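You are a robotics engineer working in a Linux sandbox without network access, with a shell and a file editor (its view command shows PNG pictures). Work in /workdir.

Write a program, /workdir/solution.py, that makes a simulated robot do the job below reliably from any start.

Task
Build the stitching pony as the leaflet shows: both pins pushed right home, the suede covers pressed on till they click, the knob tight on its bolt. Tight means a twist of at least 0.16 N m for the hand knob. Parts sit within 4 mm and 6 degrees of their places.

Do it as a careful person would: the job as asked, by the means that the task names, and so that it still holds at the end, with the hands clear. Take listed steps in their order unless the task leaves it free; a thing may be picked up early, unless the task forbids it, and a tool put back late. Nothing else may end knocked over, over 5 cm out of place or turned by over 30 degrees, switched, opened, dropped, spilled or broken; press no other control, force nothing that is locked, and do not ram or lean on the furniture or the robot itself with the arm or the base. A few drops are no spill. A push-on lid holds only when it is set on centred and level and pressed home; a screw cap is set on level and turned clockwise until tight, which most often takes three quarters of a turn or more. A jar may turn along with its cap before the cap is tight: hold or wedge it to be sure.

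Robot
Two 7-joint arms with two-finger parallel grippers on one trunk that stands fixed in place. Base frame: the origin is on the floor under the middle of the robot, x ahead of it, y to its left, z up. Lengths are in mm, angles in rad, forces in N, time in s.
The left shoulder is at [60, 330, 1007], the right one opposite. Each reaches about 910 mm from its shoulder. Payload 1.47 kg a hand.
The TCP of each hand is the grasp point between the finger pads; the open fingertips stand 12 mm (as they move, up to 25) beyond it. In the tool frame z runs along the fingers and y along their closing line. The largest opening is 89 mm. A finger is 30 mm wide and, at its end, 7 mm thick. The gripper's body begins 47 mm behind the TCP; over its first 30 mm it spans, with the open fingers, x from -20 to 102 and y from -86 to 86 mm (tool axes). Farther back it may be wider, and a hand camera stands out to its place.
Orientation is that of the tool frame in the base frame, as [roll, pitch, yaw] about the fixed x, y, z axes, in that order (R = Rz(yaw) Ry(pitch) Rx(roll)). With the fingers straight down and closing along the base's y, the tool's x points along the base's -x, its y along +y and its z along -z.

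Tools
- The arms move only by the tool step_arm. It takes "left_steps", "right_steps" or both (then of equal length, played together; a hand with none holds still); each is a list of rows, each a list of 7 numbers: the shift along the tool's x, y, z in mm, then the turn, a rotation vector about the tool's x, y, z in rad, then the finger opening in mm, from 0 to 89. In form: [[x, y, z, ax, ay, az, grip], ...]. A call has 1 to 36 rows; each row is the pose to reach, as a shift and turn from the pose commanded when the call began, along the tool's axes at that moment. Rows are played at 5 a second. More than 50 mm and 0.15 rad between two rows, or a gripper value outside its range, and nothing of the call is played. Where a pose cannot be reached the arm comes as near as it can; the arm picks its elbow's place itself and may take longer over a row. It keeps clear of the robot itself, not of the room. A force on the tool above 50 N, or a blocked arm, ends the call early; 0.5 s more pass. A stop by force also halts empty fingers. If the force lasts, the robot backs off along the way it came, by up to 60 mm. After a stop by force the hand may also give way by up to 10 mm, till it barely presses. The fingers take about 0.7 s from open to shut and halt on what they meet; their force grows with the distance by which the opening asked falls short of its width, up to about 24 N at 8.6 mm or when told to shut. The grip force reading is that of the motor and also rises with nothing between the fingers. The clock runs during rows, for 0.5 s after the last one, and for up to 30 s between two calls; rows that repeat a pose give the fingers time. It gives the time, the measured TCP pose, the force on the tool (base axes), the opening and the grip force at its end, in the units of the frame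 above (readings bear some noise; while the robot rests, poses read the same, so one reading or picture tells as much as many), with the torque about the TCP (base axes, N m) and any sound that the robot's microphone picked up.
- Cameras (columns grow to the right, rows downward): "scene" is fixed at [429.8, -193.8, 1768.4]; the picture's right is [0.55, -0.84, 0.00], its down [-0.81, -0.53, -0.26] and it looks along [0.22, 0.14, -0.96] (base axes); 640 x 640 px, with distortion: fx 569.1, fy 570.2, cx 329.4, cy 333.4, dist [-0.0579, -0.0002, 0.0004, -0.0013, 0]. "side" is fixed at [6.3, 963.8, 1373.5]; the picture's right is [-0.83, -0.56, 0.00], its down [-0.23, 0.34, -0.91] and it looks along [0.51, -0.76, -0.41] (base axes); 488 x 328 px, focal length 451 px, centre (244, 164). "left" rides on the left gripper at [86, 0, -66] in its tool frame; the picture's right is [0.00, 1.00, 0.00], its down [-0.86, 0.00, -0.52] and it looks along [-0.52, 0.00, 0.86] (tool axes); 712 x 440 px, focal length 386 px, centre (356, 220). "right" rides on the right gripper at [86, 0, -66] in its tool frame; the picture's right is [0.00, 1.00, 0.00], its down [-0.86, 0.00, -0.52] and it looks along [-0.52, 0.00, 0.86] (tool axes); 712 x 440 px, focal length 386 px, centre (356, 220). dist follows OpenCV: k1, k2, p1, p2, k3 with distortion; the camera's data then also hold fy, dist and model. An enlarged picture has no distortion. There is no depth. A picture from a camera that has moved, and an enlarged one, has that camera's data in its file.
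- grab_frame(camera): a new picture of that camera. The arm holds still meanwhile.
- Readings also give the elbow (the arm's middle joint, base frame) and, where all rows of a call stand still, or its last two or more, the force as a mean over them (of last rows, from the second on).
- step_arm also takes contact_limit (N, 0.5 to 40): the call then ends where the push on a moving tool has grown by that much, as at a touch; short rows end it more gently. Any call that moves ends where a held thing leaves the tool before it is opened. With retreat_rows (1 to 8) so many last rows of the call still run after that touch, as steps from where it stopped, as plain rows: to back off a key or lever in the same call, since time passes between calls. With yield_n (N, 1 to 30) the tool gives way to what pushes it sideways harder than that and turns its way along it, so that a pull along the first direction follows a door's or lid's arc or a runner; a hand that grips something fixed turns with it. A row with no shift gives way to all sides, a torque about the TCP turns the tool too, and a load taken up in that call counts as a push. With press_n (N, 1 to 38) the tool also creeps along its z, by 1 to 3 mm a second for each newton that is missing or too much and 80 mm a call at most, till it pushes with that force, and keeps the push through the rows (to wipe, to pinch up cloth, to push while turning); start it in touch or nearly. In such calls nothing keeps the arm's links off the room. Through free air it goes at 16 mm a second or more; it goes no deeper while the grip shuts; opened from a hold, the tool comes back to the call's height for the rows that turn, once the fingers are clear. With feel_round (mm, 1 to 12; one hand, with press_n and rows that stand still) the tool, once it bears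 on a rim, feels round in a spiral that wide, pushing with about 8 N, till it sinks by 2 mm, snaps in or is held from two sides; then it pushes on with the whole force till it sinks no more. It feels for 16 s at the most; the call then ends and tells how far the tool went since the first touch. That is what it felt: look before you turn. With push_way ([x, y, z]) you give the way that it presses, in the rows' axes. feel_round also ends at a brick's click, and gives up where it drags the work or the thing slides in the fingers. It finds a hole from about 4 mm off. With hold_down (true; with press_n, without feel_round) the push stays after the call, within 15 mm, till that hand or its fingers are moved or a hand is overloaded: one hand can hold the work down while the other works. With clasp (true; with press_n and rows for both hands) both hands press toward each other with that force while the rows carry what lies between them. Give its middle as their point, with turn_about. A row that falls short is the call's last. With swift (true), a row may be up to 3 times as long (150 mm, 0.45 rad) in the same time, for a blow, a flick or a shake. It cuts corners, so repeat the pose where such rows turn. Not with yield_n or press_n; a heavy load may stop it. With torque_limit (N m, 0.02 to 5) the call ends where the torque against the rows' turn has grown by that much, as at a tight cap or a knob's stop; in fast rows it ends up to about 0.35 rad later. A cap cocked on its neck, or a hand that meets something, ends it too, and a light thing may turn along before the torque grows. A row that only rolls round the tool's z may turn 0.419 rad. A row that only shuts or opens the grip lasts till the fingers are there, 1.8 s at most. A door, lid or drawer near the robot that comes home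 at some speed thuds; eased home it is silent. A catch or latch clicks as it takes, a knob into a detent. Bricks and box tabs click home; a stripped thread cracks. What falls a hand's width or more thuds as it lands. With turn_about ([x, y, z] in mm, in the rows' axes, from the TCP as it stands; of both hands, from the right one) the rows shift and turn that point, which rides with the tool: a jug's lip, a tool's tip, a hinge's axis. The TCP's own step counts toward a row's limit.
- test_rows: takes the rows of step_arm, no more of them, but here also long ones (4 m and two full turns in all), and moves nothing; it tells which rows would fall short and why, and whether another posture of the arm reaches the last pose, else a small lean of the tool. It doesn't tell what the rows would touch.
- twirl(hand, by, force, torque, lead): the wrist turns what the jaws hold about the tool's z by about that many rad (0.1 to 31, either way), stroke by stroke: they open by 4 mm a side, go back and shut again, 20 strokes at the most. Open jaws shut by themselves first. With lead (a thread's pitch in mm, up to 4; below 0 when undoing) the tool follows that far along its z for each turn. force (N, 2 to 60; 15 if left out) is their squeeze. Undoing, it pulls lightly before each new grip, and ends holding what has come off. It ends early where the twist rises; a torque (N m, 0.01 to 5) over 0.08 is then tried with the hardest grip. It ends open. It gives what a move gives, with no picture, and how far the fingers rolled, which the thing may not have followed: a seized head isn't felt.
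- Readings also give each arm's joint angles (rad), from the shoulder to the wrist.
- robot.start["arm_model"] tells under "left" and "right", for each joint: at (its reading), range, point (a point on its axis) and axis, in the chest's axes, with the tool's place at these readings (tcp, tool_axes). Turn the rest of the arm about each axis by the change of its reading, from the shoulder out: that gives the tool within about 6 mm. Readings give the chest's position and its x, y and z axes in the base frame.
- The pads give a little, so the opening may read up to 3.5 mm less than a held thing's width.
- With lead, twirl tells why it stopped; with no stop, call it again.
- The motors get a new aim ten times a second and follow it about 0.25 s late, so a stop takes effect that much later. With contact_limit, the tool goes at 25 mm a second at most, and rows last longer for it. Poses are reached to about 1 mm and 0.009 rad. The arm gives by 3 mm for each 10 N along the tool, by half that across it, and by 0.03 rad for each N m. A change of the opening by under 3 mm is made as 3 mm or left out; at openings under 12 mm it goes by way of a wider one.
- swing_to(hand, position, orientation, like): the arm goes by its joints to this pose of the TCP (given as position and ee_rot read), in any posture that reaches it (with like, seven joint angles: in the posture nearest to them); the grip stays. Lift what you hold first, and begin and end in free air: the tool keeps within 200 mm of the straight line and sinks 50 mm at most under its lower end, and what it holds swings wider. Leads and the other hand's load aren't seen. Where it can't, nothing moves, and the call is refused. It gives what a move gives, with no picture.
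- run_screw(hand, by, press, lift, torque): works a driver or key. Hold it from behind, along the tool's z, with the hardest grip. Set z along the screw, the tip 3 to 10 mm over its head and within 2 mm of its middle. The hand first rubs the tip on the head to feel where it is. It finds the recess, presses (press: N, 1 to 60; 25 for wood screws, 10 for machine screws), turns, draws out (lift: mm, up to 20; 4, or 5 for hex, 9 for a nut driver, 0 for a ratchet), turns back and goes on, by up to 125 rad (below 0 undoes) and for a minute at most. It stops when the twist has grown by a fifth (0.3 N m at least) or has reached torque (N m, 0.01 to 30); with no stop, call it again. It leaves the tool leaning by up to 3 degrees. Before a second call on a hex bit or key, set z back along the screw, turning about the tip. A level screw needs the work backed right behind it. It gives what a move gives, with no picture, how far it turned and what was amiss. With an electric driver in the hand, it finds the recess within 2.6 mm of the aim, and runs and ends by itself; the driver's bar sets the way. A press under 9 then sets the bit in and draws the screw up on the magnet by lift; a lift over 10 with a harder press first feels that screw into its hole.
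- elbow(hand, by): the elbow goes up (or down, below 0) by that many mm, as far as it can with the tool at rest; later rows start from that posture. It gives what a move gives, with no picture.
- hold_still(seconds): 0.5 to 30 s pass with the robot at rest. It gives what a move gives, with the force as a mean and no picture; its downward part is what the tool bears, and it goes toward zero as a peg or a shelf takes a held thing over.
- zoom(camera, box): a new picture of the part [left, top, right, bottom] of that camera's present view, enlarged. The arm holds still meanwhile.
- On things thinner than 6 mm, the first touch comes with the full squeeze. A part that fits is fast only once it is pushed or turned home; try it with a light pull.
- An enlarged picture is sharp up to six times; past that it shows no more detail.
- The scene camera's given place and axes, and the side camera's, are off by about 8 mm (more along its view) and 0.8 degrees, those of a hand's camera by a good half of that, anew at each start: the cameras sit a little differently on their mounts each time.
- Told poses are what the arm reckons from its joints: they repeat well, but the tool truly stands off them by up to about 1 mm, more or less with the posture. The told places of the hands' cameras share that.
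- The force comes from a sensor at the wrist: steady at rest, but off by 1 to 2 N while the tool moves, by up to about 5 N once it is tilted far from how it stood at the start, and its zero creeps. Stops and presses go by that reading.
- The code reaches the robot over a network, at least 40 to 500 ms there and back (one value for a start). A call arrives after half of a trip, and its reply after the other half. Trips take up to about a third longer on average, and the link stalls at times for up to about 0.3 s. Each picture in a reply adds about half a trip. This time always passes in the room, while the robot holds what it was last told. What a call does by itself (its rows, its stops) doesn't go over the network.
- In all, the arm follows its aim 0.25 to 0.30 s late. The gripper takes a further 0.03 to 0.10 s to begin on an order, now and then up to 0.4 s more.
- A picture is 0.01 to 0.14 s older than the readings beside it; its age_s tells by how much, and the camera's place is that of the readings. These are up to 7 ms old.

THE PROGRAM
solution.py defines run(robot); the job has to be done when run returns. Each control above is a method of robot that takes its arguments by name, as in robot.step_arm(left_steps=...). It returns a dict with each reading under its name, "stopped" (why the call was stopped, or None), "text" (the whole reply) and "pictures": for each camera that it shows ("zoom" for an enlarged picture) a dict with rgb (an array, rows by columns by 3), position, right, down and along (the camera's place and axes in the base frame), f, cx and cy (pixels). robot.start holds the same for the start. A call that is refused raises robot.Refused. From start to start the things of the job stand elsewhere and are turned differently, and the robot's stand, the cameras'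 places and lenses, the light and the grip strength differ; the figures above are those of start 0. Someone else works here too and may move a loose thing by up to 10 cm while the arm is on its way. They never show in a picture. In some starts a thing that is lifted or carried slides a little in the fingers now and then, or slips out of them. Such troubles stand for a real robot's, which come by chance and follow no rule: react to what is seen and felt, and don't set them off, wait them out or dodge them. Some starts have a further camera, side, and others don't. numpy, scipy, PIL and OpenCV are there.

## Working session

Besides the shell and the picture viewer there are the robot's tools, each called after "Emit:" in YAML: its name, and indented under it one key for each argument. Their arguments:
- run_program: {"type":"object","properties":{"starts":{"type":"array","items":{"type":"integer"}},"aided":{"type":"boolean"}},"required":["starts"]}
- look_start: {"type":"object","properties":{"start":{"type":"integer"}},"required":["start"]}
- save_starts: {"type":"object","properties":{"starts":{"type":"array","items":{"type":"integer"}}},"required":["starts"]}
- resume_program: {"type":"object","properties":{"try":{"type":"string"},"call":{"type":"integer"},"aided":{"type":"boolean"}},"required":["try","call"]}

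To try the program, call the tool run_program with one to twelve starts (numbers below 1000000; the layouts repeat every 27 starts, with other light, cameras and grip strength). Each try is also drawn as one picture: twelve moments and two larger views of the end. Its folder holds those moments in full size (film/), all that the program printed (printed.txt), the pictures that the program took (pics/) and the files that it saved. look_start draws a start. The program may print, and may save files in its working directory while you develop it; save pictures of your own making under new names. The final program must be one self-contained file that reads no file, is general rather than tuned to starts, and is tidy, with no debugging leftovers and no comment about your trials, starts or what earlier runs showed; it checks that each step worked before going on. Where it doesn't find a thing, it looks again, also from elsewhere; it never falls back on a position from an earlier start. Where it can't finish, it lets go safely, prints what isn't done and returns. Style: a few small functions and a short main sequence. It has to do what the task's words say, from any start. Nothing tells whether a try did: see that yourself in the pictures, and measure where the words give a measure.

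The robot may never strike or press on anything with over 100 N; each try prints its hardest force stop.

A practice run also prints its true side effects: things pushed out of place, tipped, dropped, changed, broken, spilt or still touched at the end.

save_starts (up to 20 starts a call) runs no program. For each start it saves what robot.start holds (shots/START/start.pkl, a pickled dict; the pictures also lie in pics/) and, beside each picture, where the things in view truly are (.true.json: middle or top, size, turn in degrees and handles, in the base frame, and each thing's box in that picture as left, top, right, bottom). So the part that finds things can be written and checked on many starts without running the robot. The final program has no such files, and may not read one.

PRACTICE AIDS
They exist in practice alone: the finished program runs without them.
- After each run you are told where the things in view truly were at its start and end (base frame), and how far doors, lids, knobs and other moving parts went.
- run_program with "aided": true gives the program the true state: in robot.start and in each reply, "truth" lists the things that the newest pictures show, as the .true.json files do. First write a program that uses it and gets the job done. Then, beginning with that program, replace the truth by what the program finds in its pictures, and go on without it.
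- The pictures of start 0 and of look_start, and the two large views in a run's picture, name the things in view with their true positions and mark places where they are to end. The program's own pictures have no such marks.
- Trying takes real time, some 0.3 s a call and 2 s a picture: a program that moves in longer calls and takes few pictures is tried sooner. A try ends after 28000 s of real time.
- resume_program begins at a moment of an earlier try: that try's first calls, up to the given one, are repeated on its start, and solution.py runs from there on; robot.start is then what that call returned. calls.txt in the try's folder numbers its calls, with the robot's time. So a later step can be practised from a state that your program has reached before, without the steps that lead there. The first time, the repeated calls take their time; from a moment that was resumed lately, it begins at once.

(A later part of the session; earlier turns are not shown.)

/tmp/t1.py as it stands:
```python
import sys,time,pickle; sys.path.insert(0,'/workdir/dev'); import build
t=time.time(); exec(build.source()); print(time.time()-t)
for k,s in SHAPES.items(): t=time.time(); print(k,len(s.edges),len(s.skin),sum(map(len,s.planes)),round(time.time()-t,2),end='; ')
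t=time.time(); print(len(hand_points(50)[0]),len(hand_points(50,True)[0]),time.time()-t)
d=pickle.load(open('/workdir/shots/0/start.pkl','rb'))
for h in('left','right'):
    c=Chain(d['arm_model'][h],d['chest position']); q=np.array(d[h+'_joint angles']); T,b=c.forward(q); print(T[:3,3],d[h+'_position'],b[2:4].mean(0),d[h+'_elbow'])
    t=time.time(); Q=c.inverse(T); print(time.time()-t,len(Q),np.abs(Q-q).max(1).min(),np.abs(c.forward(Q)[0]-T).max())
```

```bash
cd /workdir; cat src/k_*.py src/z_*.py
```

```text
# ---------------------------------------------------------------- fitting parts

PROBES = np.vstack([0 * Z, ring(1.3, 0, 5)[[0, 2, 4, 1, 3]], ring(2.5, 0, 7)[[3, 0, 4, 1, 5, 2, 6]]])
TWISTS = rad([0, 5, -5, 10, -10, 15, -15, 20, -20, 25, -25, 30, -30])
ENOUGH = {"pin": 20, "cover": 10, "bolt": 9, "knob": 6}  # how far a part that has gone in may still stand out, if not 5 mm
FIRM = 35
PITCH, TIGHT = 1.5, 0.28


def push(arm, tool, axis, force, pace=1.6):
    """Go along the axis through the tool pose until the push has grown by the force. A hand that gives way to it is sent back."""
    anchor = arm.other.aim
    if arm.line(shift((4 + 0.3 * force) * axis) @ tool, pace, contact_limit=force) and arm.other.span is not None:
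        arm.other.line(anchor, 2)


def click(arm, thing, tool, axis, reach):
    """Push on past the tool pose, bit by bit, until the part clicks or the push is firm. Gives whether it came to that."""
    for depth in range(6, reach, 3):
        if arm.line(shift(depth * axis) @ tool, 1.5) or thing.fast or -arm.read("force") @ axis > FIRM:
            return True


def screw(arm, angle, pace, lead=PITCH, **options):
    """Roll the tool by the angle, following the thread. Gives how far it turned, and whether that was stopped."""
    start, angles = arm.aim, np.linspace(0, angle, int(abs(angle) / pace) + 2)[1:]
    stopped = arm.play([start @ turn(a * Z) @ shift(0, 0, lead * a / 2 / np.pi) for a in angles], **options)
    return rotvec(inv(start) @ arm.aim)[2], bool(stopped)


def start_thread(arm, idle):
    """Turn the knob under a light push. Gives whether a light pull then shows that the thread has taken it."""
    turned, _ = screw(arm, STROKE, 0.2, press_n=5)
    arm.line(arm.aim @ shift(0, 0, -13), 1.5)
    arm.load.fast = (arm.read("force") - idle) @ arm.T[:3, 2] > 3
    if arm.load.fast:
        arm.line(arm.aim @ shift(0, 0, 8), 2)
    else:
        screw(arm, -turned, 0.3)
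    return arm.load.fast


def insert(arm, seat, aim):
    """Push the load into its seat; where it bears on a rim, measure again and try a little to the side."""
    thing, short, twists = arm.load, seat.depth, iter(TWISTS)
    enough, force = (ENOUGH.get(thing.kind, 5), 10 if thing.kind == "cover" else 6) if seat.host else (5, 6)
    for probe in PROBES[:2 if not seat.host else 6 if thing.kind == "cover" else None]:
        see_load(arm, see_seat(arm, seat), seat)
        deep = short < seat.depth - 20
        twist = turn(next(twists) * seat.axis, seat.T[:3, 3]) if thing.kind == "bolt" and deep else np.eye(4)
        tool = shift(apply(frame(seat.axis, X), probe) / (1 + deep)) @ twist @ aim()
        leeway = enough - 3 if seat.host and thing.kind in ("pin", "bolt") else seat.spare
        if gap(apply(shift(-leeway * seat.axis) @ tool, hand_points(arm.width, 4)), arm.obstacles()).min() < -2:
            raise Trouble(f"the {thing.kind} sits askew in the hand")
        arm.line(shift(-(short + 4) * seat.axis) @ tool, 6)
        idle = arm.read("force")
        push(arm, tool, seat.axis, force)
        if seat.short(thing) < enough:
            see_load(arm, see_seat(arm, seat), seat)
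        if seat.short(thing) < enough and not (seat.steady and thing.kind == "knob" and not start_thread(arm, idle)):
            return
        short = min((apply(seat.T, thing.shape.middle) - thing.middle) @ seat.axis, seat.depth + 1)
        arm.line(shift(-4 * seat.axis) @ arm.aim, 3)
    raise Trouble(f"the {thing.kind} doesn't go in")


def put(plan, seat):
    """Carry the load to its seat and fit it there, while the other hand holds against a sideways push."""
    arm, thing = plan.arm, plan.arm.load
    spin = min(SYMMETRIES[thing.kind], key=lambda S: norm(rotvec(inv(seat.T @ S) @ plan.end @ arm.hold)))

    def aim():
        return seat.T @ spin @ inv(arm.hold)

    arm.go(*plan.target.path(aim())[::-1])
    arm.reserve(*plan.target.path(aim()))
    if seat.host:
        watch(arm, seat)
    if seat.steady:
        see_load(arm, see_seat(arm, seat), seat)
        steady(arm.other, seat.steady)
    try:
        insert(arm, seat, aim)
        if seat.host and thing.kind == "cover":
            click(arm, thing, aim(), seat.axis, 22)
    except Trouble:
        if arm.load:
            arm.line(plan.target.path(aim())[-1], 5)
        raise
    withdraw(arm, thing, seat)


def withdraw(arm, thing, seat):
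    """Take both hands off, and look where the part has come to rest."""
    for hand in (arm, arm.other):
        if hand.span is not None:
            let_go(hand)
    if seat.carrier:
        views, home = see_seat(arm, seat), seat.T @ frame(Z, (inv(seat.T) @ thing.T)[:3, 0])
        home = min(home @ SYMMETRIES[thing.kind], key=lambda T: norm(rotvec(inv(T) @ thing.T)))
        recheck(arm.cell, thing, views, trust(0.02, 1), [shift(-by * seat.axis) @ home for by in np.arange(-10, seat.depth, 5)])


def pokes(thing, seat):
    """The poses of the shut hand, in the part's frame, at which the fingertips bear on the middle of the part's back."""
    axis, tools = seat.T[:3, :3].T @ seat.axis, []
    back = thing.shape.middle + axis * ((thing.shape.corners - thing.shape.middle) @ axis).min()
    for way, spin in itertools.product(np.vstack([Z, ring(0.35, 1, 8), ring(0.7, 1, 8)]), spins(12)):
        T = frame(axis, X + Y) @ frame(way, X) @ spin
        tips = apply(T, fingers(0).corners)
        tools.append(shift(back - tips[tips @ axis > (tips @ axis).max() - 0.4].mean(0)) @ T)
    return np.array(tools), np.zeros(len(tools)), 6 * (1 - np.array(tools)[:, :3, 2] @ axis)


def press(cell, thing, seat):
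    """Push a part right home with the fingertips."""
    stations = [seat.station(arm, thing, pokes(thing, seat)) for arm in seat.arms]
    if not (plan := cheapest([(station, station) for station in stations])):
        raise Trouble(f"no hand can press on the {thing.kind}")
    arm, hover, poke, short = plan.arm, plan.start @ shift(0, 0, -HOVER), inv(seat.T) @ plan.start, seat.short(thing)
    arm.other.park()
    arm.open(0)
    arm.go(hover, plan.start)
    arm.reserve(hover, plan.start)
    if seat.steady:
        steady(arm.other, seat.steady)
    see_seat(arm, seat)
    tool = seat.T @ poke
    before = shift(-(STANDOFF + max(short, 0)) * seat.axis) @ tool
    arm.line(before, 15)
    push(arm, tool, seat.axis, 10, 1)
    firm = thing.kind == "cover" and click(arm, thing, tool, seat.axis, 34)
    arm.line(before, 5)
    arm.line(hover, 15)
    arm.reserve()
    withdraw(arm, thing, seat)
    thing.fast = thing.fast or bool(firm) and seat.short(thing) < 3.5


def twist_tight(arm):
    """Turn the held knob stroke by stroke, slowly once it is snug, until the wrist feels the twist."""
    snug, idle = False, arm.read("moment")
    for _ in range(30):
        turned = 0
        while turned < STROKE - 0.03:
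            angle, stopped = screw(arm, 0.08, 0.045) if snug else screw(arm, STROKE - turned, 0.3, torque_limit=0.15)
            turned, snug, twist = turned + angle, snug or stopped, (idle - arm.read("moment")) @ arm.T[:3, 2]
            if twist > TIGHT:
                return
        arm.open(opening(arm.span))
        screw(arm, -turned, 0.4, 0)
        snug, idle = twist > 0.1, arm.read("moment")
        arm.open(0)
        if abs(arm.width - arm.span) > 5:
            raise Trouble("the hand lost its hold on the knob")
    raise Trouble("the knob doesn't get tight")


def tighten(cell, knob, seat):
    """Screw the knob tight while the other hand holds the bolt's head."""
    (arm,), spin = seat.arms, inv(seat.T) @ knob.T
    knob.T = seat.T @ frame(Z, spin[:3, 0], spin[2, 3] * Z)
    steady(arm.other, seat.steady)
    station = seat.station(arm, knob, T=knob.T)
    if not (plan := cheapest([(station, station)])):
        raise Trouble("no hand can get at the knob")
    grasp = grip(plan, knob)
    try:
        twist_tight(arm)
    finally:
        knob.T = arm.T @ inv(grasp)
    withdraw(arm, knob, seat)


# ---------------------------------------------------------------- the job

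ORDER = ("spacer", "jaw", "jaw", "pin", "pin", "cover", "cover", "bolt", "washer", "knob", "wax", "post", "reel")


def set_down(arm):
    """Put the load on a free spot, or failing that right below."""
    thing, choice = arm.load, (inv(arm.hold)[None], np.array([arm.span]), np.zeros(1))
    seats = {seat.station(arm, thing, choice): seat for seat in stages(arm.cell, thing)}
    for station, seat in seats.items():
        station.prices += seat.price / 2
    with contextlib.suppress(Trouble):
        if seats and (plan := cheapest([(station, station) for station in seats])):
            put(plan, seats[plan.target])
    if arm.load:
        if "reach" in (arm.line(shift(0, 0, TABLE - arm.T[2, 3]) @ arm.aim, 4, contact_limit=5) or ""):
            raise Trouble(f"there is no place to put the {thing.kind} down")
        let_go(arm)


def clear_hands(cell):
    """Let go of everything safely and park the arms."""
    for arm in sorted(cell.arms, key=lambda arm: bool(arm.load)):
        arm.reserve()
        if arm.span is not None and (not arm.load or arm.load.fast):
            let_go(arm)
        elif not arm.parked:
            arm.back_off()
        if arm.load:
            set_down(arm)
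        with contextlib.suppress(Trouble):
            arm.park()
    for arm in cell.arms:
        arm.park()


def fetch(cell, thing, seats):
    """Move a part to one of the seats; failing that, to a stage for a new grasp, or else move aside what is in its way."""
    other = burden(cell, thing)
    found = not other and plan_move(cell, thing, seats)
    if not found and (other := other or neighbour(cell, thing)):
        locate(cell, thing := other)
        found = plan_move(cell, thing, [])
    if not found:
        raise Trouble(f"no hand can get at the {thing.kind}")
    pick(found[0], thing)
    put(*found)
    return found[1]


def lay_base(cell):
    """Turn the base so that each hand can work on one of its ends. Gives whether it lies so."""
    locate(cell, cell.base)
    seats = base_seats(cell)
    if base_price(cell, cell.base.T) < seats[0].price + 1.5:
        cell.base.place = np.eye(4)
        return True
    fetch(cell, cell.base, seats)


def install(cell, kind):
    """Work on the next loose part of this kind. Gives whether it is built."""
    thing, seats = next_part(cell, kind)
    cell.snapping = thing if kind == "cover" else None
    locate(cell, thing)
    seat = min(seats, key=lambda seat: seat.short(thing))
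    if not thing.fast and (seat.short(thing) > 3.5 or kind == "knob"):
        seat = fetch(cell, thing, seats)
        if seat not in seats:
            return False
    if kind == "knob":
        tighten(cell, thing, seat)
    elif not thing.fast and (kind == "cover" or kind in ("pin", "bolt") and seat.short(thing) > 1.5) and seat.short(thing) < ENOUGH[kind] + 3:
        press(cell, thing, seat)
    if seat.short(thing) > -5 if kind == "knob" else not thing.fast and (seat.short(thing) > 3.5 or kind == "cover"):
        raise Trouble(f"the {kind} isn't home")
    if kind != "knob":
        thing.T = cell.base.T @ seat.place
    cell.add(thing, seat.place)
    return True


def build(cell, kind):
    """Work toward one more part of this kind, on a base that lies well. Gives whether it is built."""
    return (cell.built("base") or lay_base(cell)) and install(cell, kind)


def persist(cell, step, *arguments):
    """Repeat a step until it tells that it is done, and start afresh after each trouble."""
    troubled = False
    for _ in range(14):
        try:
            if troubled:
                clear_hands(cell)
                if cell.built(*RESTS):
                    locate(cell, cell.base)
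                elif cell.built("base"):
                    cell.base.place = None
            troubled = False
            if step(cell, *arguments):
                return
        except Trouble as trouble:
            print(f"Starting this step afresh: {trouble}")
            troubled = True
    raise Trouble("it failed too often")


def run(robot):
    cell = Cell(robot)
    try:
        persist(cell, survey)
        for kind in ORDER:
            persist(cell, build, kind)
        print("The pony is built.")
    except Trouble as trouble:
        print(f"Stopped, as {trouble}. Not done:", ", ".join(ORDER[len(cell.built(*RESTS)):]))
    with contextlib.suppress(Trouble):
        clear_hands(cell)
```

```bash
cd /workdir; cat src/c_*.py src/d_*.py
```

```text
# ---------------------------------------------------------------- fitting shapes to pictures

def lens():
    return Thing("lens", np.eye(4), Balls(np.zeros((1, 3)), np.zeros(1)))


class View:
    """A picture without distortion. Its lens is a Thing whose pose corrects the camera's told place."""

    def __init__(self, picture, lens, blockers=()):
        self.f, self.lens, self.blockers = picture["f"], lens, list(blockers)
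        self.centre, self.colours = np.array([picture["cx"], picture["cy"]]) - 0.5, {}
        axes = np.c_[picture["right"], picture["down"], picture["along"]]
        self.told = pose(Rotation.from_matrix(axes).as_matrix(), picture["position"])
        self.levels = [cv2.GaussianBlur(np.array(picture["rgb"], np.uint8), (0, 0), 0.7)]
        for _ in range(3):
            self.levels.append(cv2.pyrDown(self.levels[-1]))

    @property
    def T(self):
        return self.told @ self.lens.T

    @property
    def eye(self):
        return self.T[:3, 3]

    def project(self, points):
        local = apply(inv(self.T), points)
        return self.f * local[..., :2] / np.maximum(local[..., 2:], 1) + self.centre, local[..., 2]

    def rays(self, pixels):
        flat = (np.asarray(pixels) - self.centre) / self.f
        return unit(np.concatenate([flat, np.ones_like(flat[..., :1])], -1)) @ self.T[:3, :3].T

    def covers(self, pixels, border=0):
        height, width = self.levels[0].shape[:2]
        u, v = pixels[..., 0], pixels[..., 1]
        return (u > border) & (v > border) & (u < width - 1 - border) & (v < height - 1 - border)


def in_sight(points, eye, things, margin=1.0):
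    """Which points no thing hides from the eye."""
    seen, centre = np.ones(len(points), bool), points.mean(0)
    spread, sight = norm(points - centre, axis=1).max(), centre - eye
    for thing in things:
        nearest = eye + sight * np.clip((thing.middle - eye) @ sight / (sight @ sight), 0, 1)
        if norm(thing.middle - nearest) < thing.shape.radius + spread + margin:
            seen &= ~thing.hides(points, eye, margin)
    return seen


def edge_offsets(view, pixels, tangents, reach):
    """How far (px) across each pixel's tangent the likeliest edge lies, and how sure that is."""
    level = int(np.clip(np.log2(reach / 6), 0, 3))
    scale, normals = 2**level, tangents[:, ::-1] * [1, -1]
    count = int(2 * reach / scale) + 3
    steps = np.arange(-count, count + 1) / 2
    lines = pixels[:, None] / scale + steps[:, None] * normals[:, None]
    profile = np.mean([cv2.remap(view.levels[level], (lines + k * tangents[:, None]).astype(np.float32), None,
                                 cv2.INTER_CUBIC, borderMode=cv2.BORDER_REPLICATE) for k in (-1.5, 0, 1.5)], axis=0)
    slope = norm((profile[:, 2:] - profile[:, :-2]) / (profile.mean(1, keepdims=True) + 25), axis=2)
    before, here, after, steps = slope[:, :-2], slope[:, 1:-1], slope[:, 2:], steps[2:-2]
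    merit = ((here >= after) & (here > before)) * np.sqrt(here) * np.exp(-(steps * scale / reach) ** 2)
    best = np.arange(len(pixels)), merit.argmax(1)
    a, b, c = before[best], here[best], after[best]
    offsets = steps[best[1]] + np.clip((a - c) / np.minimum(a - 2 * b + c, -1e-6), -1, 1) / 4
    return offsets * scale, np.clip((b - 0.02) / 0.06, 0, 1) * (merit[best] > 0)


def match_edges(view, thing, reach, others):
    """For the thing's edges in sight: point, direction across, offset (mm), sureness and pixel size (mm)."""
    pixel, depth = view.project(thing.middle)
    if depth < 20 or not view.covers(pixel, -view.f * thing.shape.radius / depth):
        return None
    edges = thing.shape.outline(apply(inv(thing.T), view.eye))
    points = apply(thing.T, edges[:, :3])
    pixels, depth = view.project(points)
    keep = view.covers(pixels, 4) & (depth > 20)
    if keep.sum() > 2:
        keep &= in_sight(points, view.eye, [other for other in (*others, *view.blockers) if other is not thing])
    if keep.sum() < 3:
        return None
    points, pixels, size = points[keep], pixels[keep], depth[keep] / view.f
    tangents = unit(view.project(points + 0.1 * edges[keep, 3:6] @ thing.T[:3, :3].T)[0] - pixels)
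    offsets, sure = edge_offsets(view, pixels, tangents, max(2.5, reach / np.median(size)))
    normals = tangents[:, ::-1] * [1, -1]
    across = np.c_[normals, -((pixels - view.centre) * normals).sum(1) / view.f] @ view.T[:3, :3].T
    return points, across, offsets * size, sure, size


def trust(turns, shifts, T=np.eye(4), lever=(0, 0, 0)):
    """The weight of a pose known to these standard deviations along the axes of T, at this lever from the thing's middle."""
    A = np.kron(np.eye(2), T[:3, :3].T)
    A[3:, :3] = T[:3, :3].T @ np.cross(np.eye(3), lever).T
    return A.T @ np.diag(np.r_[np.ones(3) * turns, np.ones(3) * shifts] ** -2.0) @ A


def moved(thing, start):
    return np.r_[rotvec(thing.T @ inv(start.T)), thing.middle - start.middle]


LOOSE = trust(0.15, 10)
LEVEL = trust((0.001, 0.001, 0.2), (10, 10, 0.7))
MOUNT = trust(0.015, 8)


def fit(free, views, reaches, others=()):
    """Move the free things and lenses, given with their trust, until their edges lie on the pictures' edges."""
    slots = {thing: slice(6 * k, 6 * k + 6) for k, thing in enumerate(free)}
    starts, prior = {thing: thing.at(thing.T) for thing in free}, block_diag(*free.values())
    bodies = [thing for thing in free if "lens" not in thing.kind]
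    for reach in reaches:
        rows = [np.zeros((1, len(prior) + 2))]
        for view, thing in itertools.product(views, bodies):
            if found := match_edges(view, thing, reach, [*others, *bodies]):
                points, across, offsets, sure, size = found
                row, R = np.zeros((len(points), len(prior))), view.told[:3, :3]
                row[:, slots[thing]] = np.c_[np.cross(points - thing.middle, across), across]
                if view.lens in free:
                    row[:, slots[view.lens]] = -np.c_[np.cross(points - view.eye, across) @ R, across @ R]
                rows.append(np.c_[row, offsets, 0.1 * sure / (0.2**2 + size**2)])
        rows = np.vstack(rows)
        J, offsets, weights = rows[:, :-2], rows[:, -2], rows[:, -1]
        pull, step = prior @ np.concatenate([moved(*pair) for pair in starts.items()]), np.zeros(len(prior))
        for share in (1, 0.6, 0.4, 0.25, 0.25):
            JW = J.T * (weights / (1 + ((offsets - J @ step) / (reach * share)) ** 2) ** 2)
            step = np.linalg.solve(JW @ J + prior, JW @ offsets - pull)
        for thing, slot in slots.items():
            thing.T = shift(step[slot][3:]) @ turn(step[slot][:3], thing.middle) @ thing.T


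def confirmed(thing, views, others):
    """For each of the thing's edge samples in sight, how well the pictures confirm it, from 0 to 1."""
    marks = [np.zeros(5)]
    for view in views:
        if found := match_edges(view, thing, 1.2, others):
            _, _, offsets, sure, size = found
            marks.append(sure * np.exp(-((offsets / (0.6 + size)) ** 2)))
    return np.concatenate(marks)


Match = collections.namedtuple("Match", "thing share evidence")


def best_fit(guesses, views, weight, reaches, others, expected=None):
    """Fit each guess at a thing. Gives the one with the most evidence, and the share of its edges that is confirmed."""
    matches = []
    for guess in guesses:
        fit({guess: weight}, views, reaches, others)
        marks, surprise = confirmed(guess, views, others), moved(guess, expected or guess)
        matches.append(Match(guess, marks.mean(), (marks - 0.45).sum() - surprise @ weight @ surprise))
    return max(matches, key=lambda match: match.evidence)


# ---------------------------------------------------------------- finding things

# Colours from shade to light, as log(red/green), log(green/blue) and log(green), all relative to the table's grey.
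WOOD, BRASS = ((0.35, 0.55, -0.7), (0.19, 0.22, 0.35)), ((0.45, 1.28, -0.4), (0.32, 0.55, -0.33))
PALE = ((0.16, 0.28, 0.18), (0.12, 0.15, 0.45))
COLOURS = {
    "table": ((0, 0, -0.5), (0, 0, 0.15)), "leaflet": ((0.08, 0.1, 0.2), (0.06, 0.05, 0.7)), "board": PALE, "jaw board": PALE, "parts board": PALE,
    "base": ((0.42, 0.35, -1.3), (0.16, 0, -0.05)), "spacer": WOOD, "jaw": WOOD, "pin": ((1.07, 0.21, -1.09), (0.6, -0.02, -0.37)),
    "cover": ((0.76, 1.06, -1.28), (0.6, 0.58, -0.24)), "bolt": ((0.12, 0.2, -0.62), (0.01, -0.04, 0.41)), "washer": BRASS,
    "knob": ((0.18, 0.29, -1.15), (0.01, -0.1, -0.47)), "post": BRASS, "wax": ((0.43, 1.12, -0.48), (0.24, 0.62, 0.41)),
    "reel": ((0.22, 0.43, -0.4), (0.09, 0.13, 0.49))}

# Which of its own directions points up when a part is at rest.
RESTS = {"spacer": (Z, -Z, X, Y), "jaw": (Z, X, -X, Y, -Y), "cover": (Z, -Z, X, Y), "pin": (X, X, X, Z), "bolt": (X, X, X, Z),
         "washer": (X, Z), "knob": (Z, Z, -Z, X), "post": (Z, X), "wax": (Z, Z, X), "reel": (Z, Z, X)}
SIGHTS = unit(np.vstack([Z, -Z] + [ring(np.sin(a), np.cos(a), round(16 * np.sin(a))) for a in rad(np.arange(1, 8) * 22.5)]))


def tint(rgb):
    r, g, b = np.moveaxis(np.log(rgb + np.float32(6)), -1, 0)
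    return np.stack([r - g, g - b, g], -1)


def set_grey(views):
    """Tell the views' lens how the table's top looks through it: it is the bluest thing there."""
    grid, found = box(np.arange(500, 900, 12), np.arange(-500, 500, 12), (TABLE,)), []
    for view in views:
        pixels, depth = view.project(grid)
        u, v = pixels[view.covers(pixels) & (depth > 0)].astype(int).T
        found.append(tint(view.levels[0][v, u]))
    found = np.vstack(found)
    warmth = found[:, :2].sum(1)
    views[0].lens.grey = np.median(found[warmth < np.percentile(warmth, 10) + 0.06], axis=0)


def colour_map(view, kind):
    """How likely each pixel of the half-size picture shows this kind of thing."""
    if not view.colours:
        scale = np.array([0.03, 0.06, 0.2], np.float32)
        tints = (tint(view.levels[1]) - view.lens.grey.astype(np.float32)) / scale
        for colour in set(COLOURS.values()):
            a, b = np.array(colour, np.float32) / scale
            along = np.clip((tints - a) @ (b - a) / ((b - a) @ (b - a)), 0, 1)[..., None]
            view.colours[colour] = (1 + ((tints - a - along * (b - a)) ** 2).sum(-1) / 4) ** -3
        total = sum(view.colours.values()) + 0.01
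        view.colours = {colour: (255 * odds / total).astype(np.uint8) for colour, odds in view.colours.items()}
    return view.colours[COLOURS[kind]]


def grain(image):
    """The picture's edges as vectors of twice their gradient's angle, at most 1 long."""
    gx, gy = (cv2.Sobel(image, cv2.CV_32F, k, 1 - k) / (8 * (image + np.float32(25))) for k in (1, 0))
    edges = np.dstack([(gx**2 - gy**2).sum(2), (2 * gx * gy).sum(2)])
    return edges / (norm(edges, axis=2, keepdims=True) + 0.06**2)


@functools.cache
def sketches(kind):
    """Per line of sight: 32 edge points, their tangents and 16 points in the coloured part, in homogeneous columns."""
    shape = SHAPES[kind]
    skin = shape.skin[shape.skin[:, 2] < 0] if kind == "pin" else shape.skin
    inner = 0.85 * skin[np.random.default_rng(0).choice(len(skin), 16)] + 0.15 * skin.mean(0)
    table = []
    for sight in SIGHTS:
        edges = shape.outline(shape.middle + 600 * sight)
        edges = edges[np.linspace(0, len(edges) - 1, 32).astype(int)]
        table.append(np.c_[np.r_[edges[:, 3:6], edges[:, :3], inner], np.arange(80) >= 32].T)
    return np.array(table, np.float32)


def unexplained(view, known):
    """A half-size mask that is 0 where the picture shows a hand or a known thing that others don't lie on."""
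    mask = np.ones(view.levels[1].shape[:2], np.float32)
    for thing in (*known, *view.blockers):
        if thing.kind in (*RESTS, "leaflet", "fingers"):
            for hull in thing.shape.hulls:
                pixels, depth = view.project(apply(thing.T, hull.points))
                if depth.min() > 10:
                    cv2.fillConvexPoly(mask, cv2.convexHull((pixels / 2).round().astype(np.int32)), 0)
    return mask


class Clues:
    """What the views show of the colour and the edges of a kind of thing, where no known thing explains it."""

    def __init__(self, kind, views, known, near):
        self.kind, self.shape, self.views, self.known = kind, SHAPES[kind], views, known
        self.sizes = [norm(view.eye - near) / view.f for view in views]
        self.masks, self.colours = [unexplained(view, known) for view in views], []
        for view, size, mask in zip(views, self.sizes, self.masks):
            colour = colour_map(view, kind) * mask / 255
            self.colours.append(mask * (colour - 0.7 * cv2.blur(colour, (int(1.3 * self.shape.radius / size),) * 2)))

    def focus(self, blur):
        """Take the edges from pictures whose pixels are about this wide (mm)."""
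        self.edges = []
        for view, size, mask in zip(self.views, self.sizes, self.masks):
            level = int(np.clip(np.log2(blur / size) + 0.5, 1, 3))
            edges = grain(view.levels[level])
            mask = cv2.resize(cv2.erode(mask, None), edges.shape[1::-1], interpolation=cv2.INTER_AREA)
            self.edges.append((2**level, np.dstack([edges * mask[..., None], mask])))

    def likeness(self, poses):
        total, count = np.zeros(len(poses)), np.ones(len(poses))
        for view, (scale, edges), colour in zip(self.views, self.edges, self.colours):
            M = (inv(view.T) @ poses)[:, :3].astype(np.float32)
            middle = M @ np.r_[self.shape.middle, 1]
            size = view.f / np.maximum(middle[:, 2:], 1)
            seen = view.covers(size * middle[:, :2] + view.centre, -0.5 * size[:, 0] * self.shape.radius) & (middle[:, 2] > 50)
            if seen.any():
                local = M[seen] @ sketches(self.kind)[(np.einsum("nij,ni->nj", M[seen, :, :3], middle[seen]) @ SIGHTS.T).argmin(1)]
                flat = local[:, :2, 32:] / np.maximum(local[:, 2:, 32:], 1)
                du, dv = np.moveaxis(local[:, :2, :32] - flat[..., :32] * local[:, 2:, :32], 1, 0)
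                u, v = np.moveaxis(np.float32(view.f) * flat + view.centre[:, None].astype(np.float32), 1, 0)
                cos, sin, shown = cv2.split(cv2.remap(edges, u[:, :32] / scale, v[:, :32] / scale, cv2.INTER_LINEAR))
                total[seen] += ((cos * (dv**2 - du**2) - 2 * sin * du * dv) / (du**2 + dv**2 + 1e-6)).mean(1)
                total[seen] += cv2.remap(colour, u[:, 32:] / 2, v[:, 32:] / 2, cv2.INTER_LINEAR).mean(1)
                count[seen] += 0.3 + 0.7 * shown.mean(1)
        return total / count

    def best(self, poses, count, apart):
        """The best poses that stay out of the known things, without those that put the shape nearly where a better one does."""
        scores = self.likeness(poses)
        order = np.argsort(-scores)[:20 * count]
        clash = (gap(carry(poses[order], sketches(self.kind)[0, :3, 64:].T), self.known, 1, False) < -0.3).mean(1)
        poses = poses[order[np.argsort(clash - scores[order])]]
        axes = poses[:, :3, :3] * (self.shape.high - self.shape.low) / 2
        marks = np.c_[carry(poses, np.array([self.shape.middle, self.shape.skin.mean(0)])).reshape(-1, 6),
                      (axes @ np.swapaxes(axes, 1, 2)).reshape(-1, 9) / self.shape.radius / 2]
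        chosen, free = [], np.ones(len(poses), bool)
        while free.any() and len(chosen) < count:
            chosen.append(free.argmax())
            free &= norm(marks - marks[chosen[-1]], axis=1) > apart
        return poses[chosen]

    def spots(self, area, count, random):
        """Random points low over the area, mostly where the views agree on the colour."""
        step = 5 if self.kind in RESTS else 15
        grid = np.stack(np.meshgrid(*(np.arange(*span, step) for span in area), TABLE + np.array([8, 20, 35])), -1)
        grid, votes, seen = grid.reshape(len(grid), -1, 3), 0, 1
        for view, colour in zip(self.views, self.colours):
            pixels = view.project(grid)[0]
            votes, seen = votes + cv2.remap(colour, (pixels / 2).astype(np.float32), None, cv2.INTER_LINEAR), seen + view.covers(pixels)
        odds = (np.maximum(votes / seen, 0).ravel() + 0.02) ** 2
        return grid.reshape(-1, 3)[random.choice(len(odds), count, p=odds / odds.sum())] + random.uniform(-step / 2, step / 2, (count, 3))


def lowest(shape, poses):
    return (poses[:, 2, :3] @ shape.corners.T).min(1) + poses[:, 2, 3]


def rest_poses(kind):
    return np.array([inv(frame(up, X + Y + Z)) for up in RESTS.get(kind, (Z,))])


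def guesses(kind, spots, random):
    """Random poses in which this kind of thing covers the spots and rests on the table or a little above it."""
    count, loose = len(spots), kind in RESTS
    spin, tilt = random.uniform(0, 2 * np.pi, (2, count)), loose * random.choice((0, 0.2), count) * random.normal(size=count)
    poses = np.tile(np.eye(4), (count, 1, 1))
    poses[:, :3, :3] = about_z(spin[0]) @ about_y(tilt) @ about_z(spin[1])
    poses = poses @ random.choice(rest_poses(kind), count)
    poses[:, :3, 3] = spots - np.einsum("nij,nj->ni", poses[:, :3, :3], random.choice(sketches(kind)[0, :3, 64:].T, count))
    poses[:, 2, 3] += TABLE - lowest(SHAPES[kind], poses) + loose * random.choice((0, 9, 9, 16), count)
    return poses


def jiggled(kind, poses, by, random):
    """For each pose itself and eleven others near it."""
    shape, poses = SHAPES[kind], np.repeat(poses, 12, axis=0)
    steps = random.normal(0, by, (len(poses), 6)) * random.choice((0, 0, 1, 2), (len(poses), 6))
    steps *= 1 if kind in RESTS else (0, 0, 1, 1, 1, 0)
    steps[::12] = 0
    middles = carry(poses, shape.middle[None])[:, 0]
    poses[:, :3, :3] = Rotation.from_rotvec(steps[:, :3] / shape.radius).as_matrix() @ poses[:, :3, :3]
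    poses[:, :3, 3] = middles + steps[:, 3:] - poses[:, :3, :3] @ shape.middle
    poses[:, 2, 3] += np.maximum(TABLE - lowest(shape, poses), 0)
    return poses


def candidates(kind, views, area, known, random):
    """A few likely poses for a thing of this kind in the area: random guesses that have climbed to where they look best."""
    clues = Clues(kind, views, known, np.r_[np.mean(area, axis=1), TABLE])
    poses = guesses(kind, clues.spots(area, 12000, random), random)
    for share, count in ((1, 120), (2, 40), (3, 12)):
        blur = clues.shape.radius**0.5 / share
        clues.focus(blur)
        poses = clues.best(poses, count, 2 * blur)
        for _ in range(10):
            tries = jiggled(kind, poses, 0.7 * blur, random)
            poses = tries[12 * np.arange(len(poses)) + clues.likeness(tries).reshape(-1, 12).argmax(1)]
    return clues.best(poses, 3, 4 * blur)


def lookalikes(thing):
    """The thing as it is, and turned or slid in the ways that leave its outline nearly the same."""
    turns = {"spacer": (X, X / 2, -X / 2), "jaw": (Z,), "cover": (X,), "knob": (X, Z / 6), "wax": (X,), "bolt": (Z / 4,),
             "base": (Z,), "board": (Z / 2,)}.get(thing.kind, ())
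    slides = (-7, 7) if thing.kind in ("jaw", "pin", "bolt", "post") else ()
    centre = thing.shape.middle * (Z if thing.kind == "jaw" else 1)
    return [thing.at(thing.T @ T) for T in [turn(np.pi * way, centre) for way in (0 * Z, *turns)] + [shift(by * Z) for by in slides]]


SURE = 0.6


def find(kind, views, area, known, random, hints=(), searches=2):
    """The likeliest thing of this kind, from the hints or else in the area, and the share of its edges that is confirmed."""
    weight, reaches = LOOSE if kind in RESTS else LEVEL, np.array([1, 0.6, 0.35, 0.2]) * SHAPES[kind].radius ** 0.5
    found, share, shape = list(hints), 0, hints[0].shape if hints else None
    for search in range(not hints, searches + 1):
        found += [Thing(kind, T, shape) for T in candidates(kind, views, area, known, random)] if search else []
        thing = best_fit(found, views, weight, reaches[:3], known).thing
        thing, share, _ = best_fit(lookalikes(thing), views, weight, reaches[kind != "board":], known)
        if kind in RESTS and 0.4 < share and (share < 0.8 or len(views) < 3):
            poses = np.array([each.T for each in (lookalikes(thing) if len(views) < 3 else [thing])])
            thing, share, _ = best_fit(list(map(thing.at, jiggled(kind, poses, 4, random))), views, weight, reaches[1:], known)
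        found = [thing]
        if share > SURE:
            break
    return found[0], share
```

```bash
cd /workdir; cat dev/debug.py; cat dev/ctx.sh; cat dev/t1.py; cat dev/rec.py; grep -n "PRINT" runs/037_start13/log.txt
```

```text
import os,sys,time,pickle,traceback
exec(open('/workdir/dev/truth.py').read())
np.set_printoptions(precision=1,suppress=True,linewidth=200)
class D: n=0; cell=None; depth=0; truth=[]; pics=0
LOG=open('log.txt','w')
def say(*a):
    print(f"[{D.n} {D.cell.state['clock']:.0f}s c{time.process_time():.0f}]"+' '*D.depth,*a,file=LOG,flush=True)
_print=print
def print(*a,**k):
    if 'file' not in k: say('PRINT',*a)
    _print(*a,**k)
REC=open('rec.pkl','wb')
def rec(**k): pickle.dump(dict(k,n=D.n),REC); REC.flush()
def slim(cell): return {k:v for k,v in cell.state.items() if k.startswith(('left_','right_','clock'))}
def wrap(name,owner=None):
    def deco(f):
        old=getattr(owner,name) if owner else globals()[name]
        def new(*a,**k): return f(old,*a,**k)
        setattr(owner,name,new) if owner else globals().__setitem__(name,new)
    return deco
@wrap('call',Cell)
def _(old,cell,c,**k):
    D.n+=1; D.cell=cell; before={a.name:(a.joints,a.aim) for a in cell.arms}; t0=cell.state['clock']
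    try: r=old(cell,c,**k)
    except Trouble as e: say('REFUSED',str(e)[:150]); rec(what='refused',control=c,args=k,before=before,text=str(e)); raise
    if r.get('pictures'): D.pics+=1; rec(what='picture',k=D.pics,cam=k['camera'],pic={a:b for a,b in list(r['pictures'].values())[0].items() if a!='rgb'},state=slim(cell))
    else: rec(what='move',control=c,args=k,before=before,state=slim(cell),dt=cell.state['clock']-t0,stopped=r['stopped'])
    if r.get('truth'): D.truth=r['truth']
    extra=' | '.join(l for l in r['text'].split('\n') if l and not l.startswith(('left_','right_','clock','chest','right joints','left joints','taken','truth')))
    if extra and (c=='step_arm' or c=='swing_to' and r['stopped']): say('  >',extra.split('; the commanded')[0].replace('the force on the tool changed by as much as was asked','CONTACT')[:260])
    return r
def terr(t):
    c=[np.array(x['centre']) for x in D.truth if NAMES.get(x['name'])==t.kind]
    return f" true{t.middle-min(c,key=lambda p:norm(p-t.middle))}" if c else ''
def shot(views,things,tag,but=()):
    ims=[]
    for v in views[:4]:
        im=np.clip(255*(v.levels[0]/255.)**0.75,0,255).astype(np.uint8); im=cv2.resize(im,None,fx=1.5,fy=1.5,interpolation=cv2.INTER_CUBIC)
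        for t,col in zip(things,((0,255,0),(0,200,255),(255,0,255),(255,255,0))*5):
            P=apply(t.T,t.shape.outline(apply(inv(t.T),v.eye))[:,:3])
            if not len(P): continue
            P=P[in_sight(P,v.eye,[o for o in D.cell.known(t,*but)+v.blockers])]; uv,z=v.project(P)
            for u in (uv[(z>20)&v.covers(uv)]+.5)*1.5-.5: cv2.circle(im,(int(u[0]*16),int(u[1]*16)),16,col,-1,cv2.LINE_AA,4)
        ims.append(im if im.shape[0]<=660 else cv2.resize(im,(im.shape[1]*660//im.shape[0],660),interpolation=cv2.INTER_AREA))
    if ims: cv2.imwrite(f'd{D.n:04d}_{tag}.jpg',np.hstack([np.pad(i,((0,660-i.shape[0]),(0,0),(0,0))) for i in ims])[...,::-1],[1,85])
@wrap('__init__',View)
def _(old,v,*a,**k): old(v,*a,**k); v.k=D.pics
def pack(t): return (t.kind,t.T,t.place,t.sure,t.fast)
def dump(what,views,t,**k):
    c=D.cell; rec(what=what,views=[(v.k,v.lens.T,v.lens.kind) for v in views],things=[pack(x) for x in c.things],thing=pack(t),index=c.things.index(t) if t in c.things else None,truth=D.truth,arms=[(a.T,a.hold,a.span,a.load and c.things.index(a.load)) for a in c.arms],**k)
def delta(t,T0): return f"d{t.middle-apply(T0,t.shape.middle)} r{np.degrees(rotvec(t.T@inv(T0)))}"
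def share(t,views): c,o=D.cell.looks_of(t); m=confirmed(c,views,o); return f"share {m.mean():.2f}/{len(m)}"
@wrap('find')
def _(old,kind,views,*a,**k):
    t,s=old(kind,views,*a,**k); dump('find',views,t,area=a[0],share=s); say('find',kind,t.middle,'up',t.T[2,:3].round(2).tolist(),f'{s:.2f}',len(views),'views'+terr(t))
    if D.depth and len(views)<=4: shot(views,[t],'find_'+kind.replace(' ','_'),[x for x in D.cell.things if x not in a[1]])
    return t,s
@wrap('recheck')
def _(old,cell,t,views,*a):
    T0=t.T; dump('recheck',views,t,weight=a[0],poses=a[1:])
    try: old(cell,t,views,*a)
    finally: say('recheck',t.kind,delta(t,T0),share(t,views),len(views),'views'+terr(t)); (shot(views,[t],'re_'+t.kind.replace(' ','_')) if t.place is None else 0)
@wrap('see_load')
def _(old,arm,views,seat):
    t=arm.load; T0=t.T; dump('load',views,t,arm=arm.name); old(arm,views,seat); R=arm.T[:3,:3]
    say('load',t.kind,'tool d',(t.middle-apply(T0,t.shape.middle))@R,'r',np.degrees(rotvec(t.T@inv(T0)))@R,share(t,views),len(views),'views'+terr(t))
    shot(views,[t]+[x for x in D.cell.built('base',*RESTS) if norm(x.middle-t.middle)<300],'load_'+t.kind)
@wrap('push')
def _(old,arm,tool,axis,force,pace=1.6):
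    r=old(arm,tool,axis,force,pace); e=arm.T[:3,3]-tool[:3,3]
    say(f'push {force} short {-e@axis:.1f} side',e-axis*(e@axis),'F',arm.read('force'),'w',arm.read('width')); return r
@wrap('click')
def _(old,arm,t,tool,axis,reach):
    r=old(arm,t,tool,axis,reach); say('click',r,t.fast,'short %.1f'%((tool-arm.T)[:3,3]@axis),'F',arm.read('force')); return r
@wrap('start_thread')
def _(old,arm,idle):
    r=old(arm,idle); say('thread',r,'idle',idle,'F',arm.read('force')); return r
@wrap('screw')
def _(old,arm,angle,*a,**k):
    r=old(arm,angle,*a,**k); say(f"screw {angle:.2f} -> {r[0]:.2f} Mz {arm.read('moment')@arm.T[:3,2]:.3f} F",arm.read('force')@arm.T[:3,:3],'w',arm.read('width'),'at',arm.T[:3,3],'q7',arm.joints[6].round(2),'elbow',arm.read('elbow')); return r
@wrap('grip')
def _(old,plan,t):
    say('grip',t.kind,plan.arm.name,f'price {plan.price:.1f} w {plan.width}','z',plan.start[:3,2].round(2).tolist(),'->',plan.end[:3,2].round(2).tolist(),'local',(inv(t.T)@plan.start)[:3,3])
    try: return old(plan,t)
    finally: say(' width',plan.arm.read('width'),'F',plan.arm.read('force'))
@wrap('withdraw')
def _(old,arm,t,seat):
    old(arm,t,seat); say(f'rest {t.kind} short {seat.short(t):.1f} fast {t.fast}')
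@wrap('swing',Arm)
def _(old,arm,goal):
    t=arm.cell.state['clock']; old(arm,goal); e=np.abs(arm.joints-goal).max()
    d=norm(arm.chain.forward(arm.joints)[1]-arm.chain.forward(goal)[1],axis=1).max()
    if d>60: say(f'swing {arm.name} ended {e:.1f} rad, {d:.0f} mm off')
def nest(name):
    @wrap(name)
    def _(old,*a,**k):
        say(name.upper(),*[x.kind if isinstance(x,(Thing,Seat)) else x for x in a if isinstance(x,(Thing,Seat,str))],*[f'STAGE {x.T[:3,3]} up{x.T[2,:3]}' for x in a if isinstance(x,Seat) and x.carrier is not D.cell.base]); D.depth+=1
        try: return old(*a,**k)
        finally: D.depth-=1
for name in ('locate','put','steady','press','tighten','set_down','clear_hands','install','lay_base'): nest(name)
def keep(cell):
    T=cell.things
    pickle.dump(dict(n=D.n,things=[(t.kind,t.T,t.place,t.sure,t.fast) for t in T],arms=[(a.lens.T,a.lens.grey,a.grip,a.mount,a.aim) for a in cell.arms],scene=(cell.scene.lens.T,cell.scene.lens.grey),start=D.start,state={k:v for k,v in cell.state.items() if k!='pictures'}),open(f'ck{D.n}.pkl','wb'))
    say('checkpoint',D.n)
def restore(robot,path):
    d=pickle.load(open(path,'rb')); now=dict(robot.start); robot.start.update(d['start']); D.start=d['start']; cell=D.cell=Cell(robot); D.n=d['n']; cell.state.update(d['state']); cell.state.update(now)
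    for k,T,p,s,f in d['things']: t=Thing(k,T); t.place,t.sure,t.fast=p,s,f; cell.things.append(t)
    cell.base=cell.things[0]; cell.front=table_front(cell)[0]; [cell.add(t,t.place) for t in cell.built(*RESTS)[:1]]; cell.scene.lens.T,cell.scene.lens.grey=d['scene']
    for a,x in zip(cell.arms,d['arms']): a.lens.T,a.lens.grey,a.grip,a.mount,a.aim=x; a.T=a.reading()
    return cell
@wrap('clear_hands')
def _(old,cell):
    D.troubles=getattr(D,'troubles',0)+1
    if D.troubles>getattr(D,'most',6) or cell.state['clock']>2000: raise SystemExit('dev stop')
    old(cell)
@wrap('persist')
def _(old,cell,step,*a):
    if getattr(D,'resumed',0) and (step is survey or a and not cell.loose(*a)): return
    if getattr(D,'stop',None) in a: raise Trouble('dev stop')
    old(cell,step,*a); keep(cell)
@wrap('run')
def _(old,robot):
    global Cell
    if RESUME:
        cell=restore(robot,RESUME); rec(what='start',start=D.start); D.resumed=1; Cell=lambda r:cell
    else:
        rec(what='start',start={k:v for k,v in robot.start.items() if k!='truth'}); D.start={k:v for k,v in robot.start.items() if k!='truth'}; D.cell=type('C',(),dict(state=robot.start))
    try: old(robot)
    except SystemExit: _print('DEV STOP')
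    except Exception: say(traceback.format_exc()); _print('CRASH',traceback.format_exc()[-300:])
    import resource; _print('cpu',round(time.process_time()),'MB',resource.getrusage(0).ru_maxrss//1024)
RESUME=None
#!/bin/bash
# ctx.sh RUN PATTERN BEFORE AFTER [nth]
n=$(grep -n "PRINT.*$2" /workdir/runs/$1/log.txt | sed -n "${5:-1}p" | cut -d: -f1)
sed -n "$((n-$3>0?n-$3:1)),$((n+$4))p" /workdir/runs/$1/log.txt | grep -v "CONTACT" | sed 's/ c[0-9]*\]/]/; s/ views//; s/  */ /g' | cut -c1-170
import pickle,numpy as np,sys
np.set_printoptions(precision=2,suppress=True)
def recs(run):
    f=open(f'/workdir/runs/{run}/rec.pkl','rb'); R=[]
    while True:
        try: R.append(pickle.load(f))
        except EOFError: return R
run,a,b=sys.argv[1],int(sys.argv[2]),int(sys.argv[3])
for r in recs(run):
    if r['what']=='move' and a<=r['n']<=b:
        s=r['state']; rows=r['args'].get('right_steps') or r['args'].get('left_steps')
        print(r['n'],r['control'][:4],'L' if 'left_steps' in r['args'] else 'R',np.array(rows[-1]) if rows else '',{k:v for k,v in r['args'].items() if k.endswith(('limit','_n'))},'STOP' if r['stopped'] else '','R',s['right_position'],s['right_force'],'L',s['left_position'],s['left_force'])
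exec(open('/workdir/dev/pics.py').read())
def records(run):
    out=[]
    with open(f'/workdir/runs/{run}/rec.pkl','rb') as f:
        while 1:
            try: out.append(pickle.load(f))
            except EOFError: return out
class Run:
    def __init__(s,run):
        s.run=run; s.recs=records(run); s.start=s.recs[0]['start']; s.cell=Cell(types.SimpleNamespace(start=s.start))
        s.pics={r['k']:r for r in s.recs if r['what']=='picture'}
        s.files=sorted([f for f in glob.glob(f'/workdir/runs/{run}/pics/*.png') if '/000_' not in f],key=lambda f:int(f.split('/')[-1].split('_')[0]))[-len(s.pics):] if s.pics else []
        cks=sorted(glob.glob(f'/workdir/runs/{run}/ck*.pkl'))
        s.ck=pickle.load(open(cks[0],'rb')) if cks else None
    def view(s,k,T,kind='lens'):
        r=s.pics[k]; c=s.cell; c.state.update(r['state'])
        for a in c.arms: a.T=a.reading()
        p=dict(r['pic'],rgb=cv2.imread(s.files[k-1])[...,::-1]); L=lens(); L.T,L.kind=T,kind
        if r['cam']=='scene': v=View(p,L,c.left.body()+c.right.body()); L.grey=s.ck and s.ck['scene'][1]
        else:
            a=getattr(c,r['cam']); v=View(p,L); a.T=v.told@inv(a.mount); v.blockers=a.body()[2:]+a.other.body(); L.grey=s.ck and s.ck['arms'][a is c.right][1]
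        v.rgb,v.cam=p['rgb'],r['cam']; return v
    def world(s,things,arms=()):
        c=s.cell; c.things=[]
        for k,T,p,su,f in things:
            if k=='clutter': continue
            t=Thing(k,T); t.place,t.sure,t.fast=p,su,f; c.things.append(t)
        c.base=c.loose('base')[0] if c.loose('base') else c.built('base')[0]
        for t in c.built(*RESTS)[:1]: c.add(t,t.place)
        for a,(T,hold,span,load) in zip(c.arms,arms): a.T,a.hold,a.span,a.load=T,hold,span,c.things[load] if load is not None else None
    def event(s,r):
        views=[s.view(*v) for v in r['views']]; s.world(r['things'],r['arms'])
        return s.cell,views,s.cell.things[r['index']] if r['index'] is not None else Thing(*r['thing'][:2])
252:[465 726s c126] PRINT Starting this step afresh: the left arm was stopped: stopped (right hand): the held thing left the tool; the commanded pose is now the measured one
255:[468 733s c126] PRINT Starting this step afresh: the washer slipped out of the right hand
263:[492 770s c137] PRINT Starting this step afresh: no hand can get at the washer
270:[511 803s c145] PRINT Starting this step afresh: no hand can get at the washer
277:[535 846s c155] PRINT Starting this step afresh: no hand can get at the washer
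286:[571 908s c167] PRINT Starting this step afresh: no hand can get at the washer
299:[700 1099s c196] PRINT Starting this step afresh: no hand can get at the washer
```

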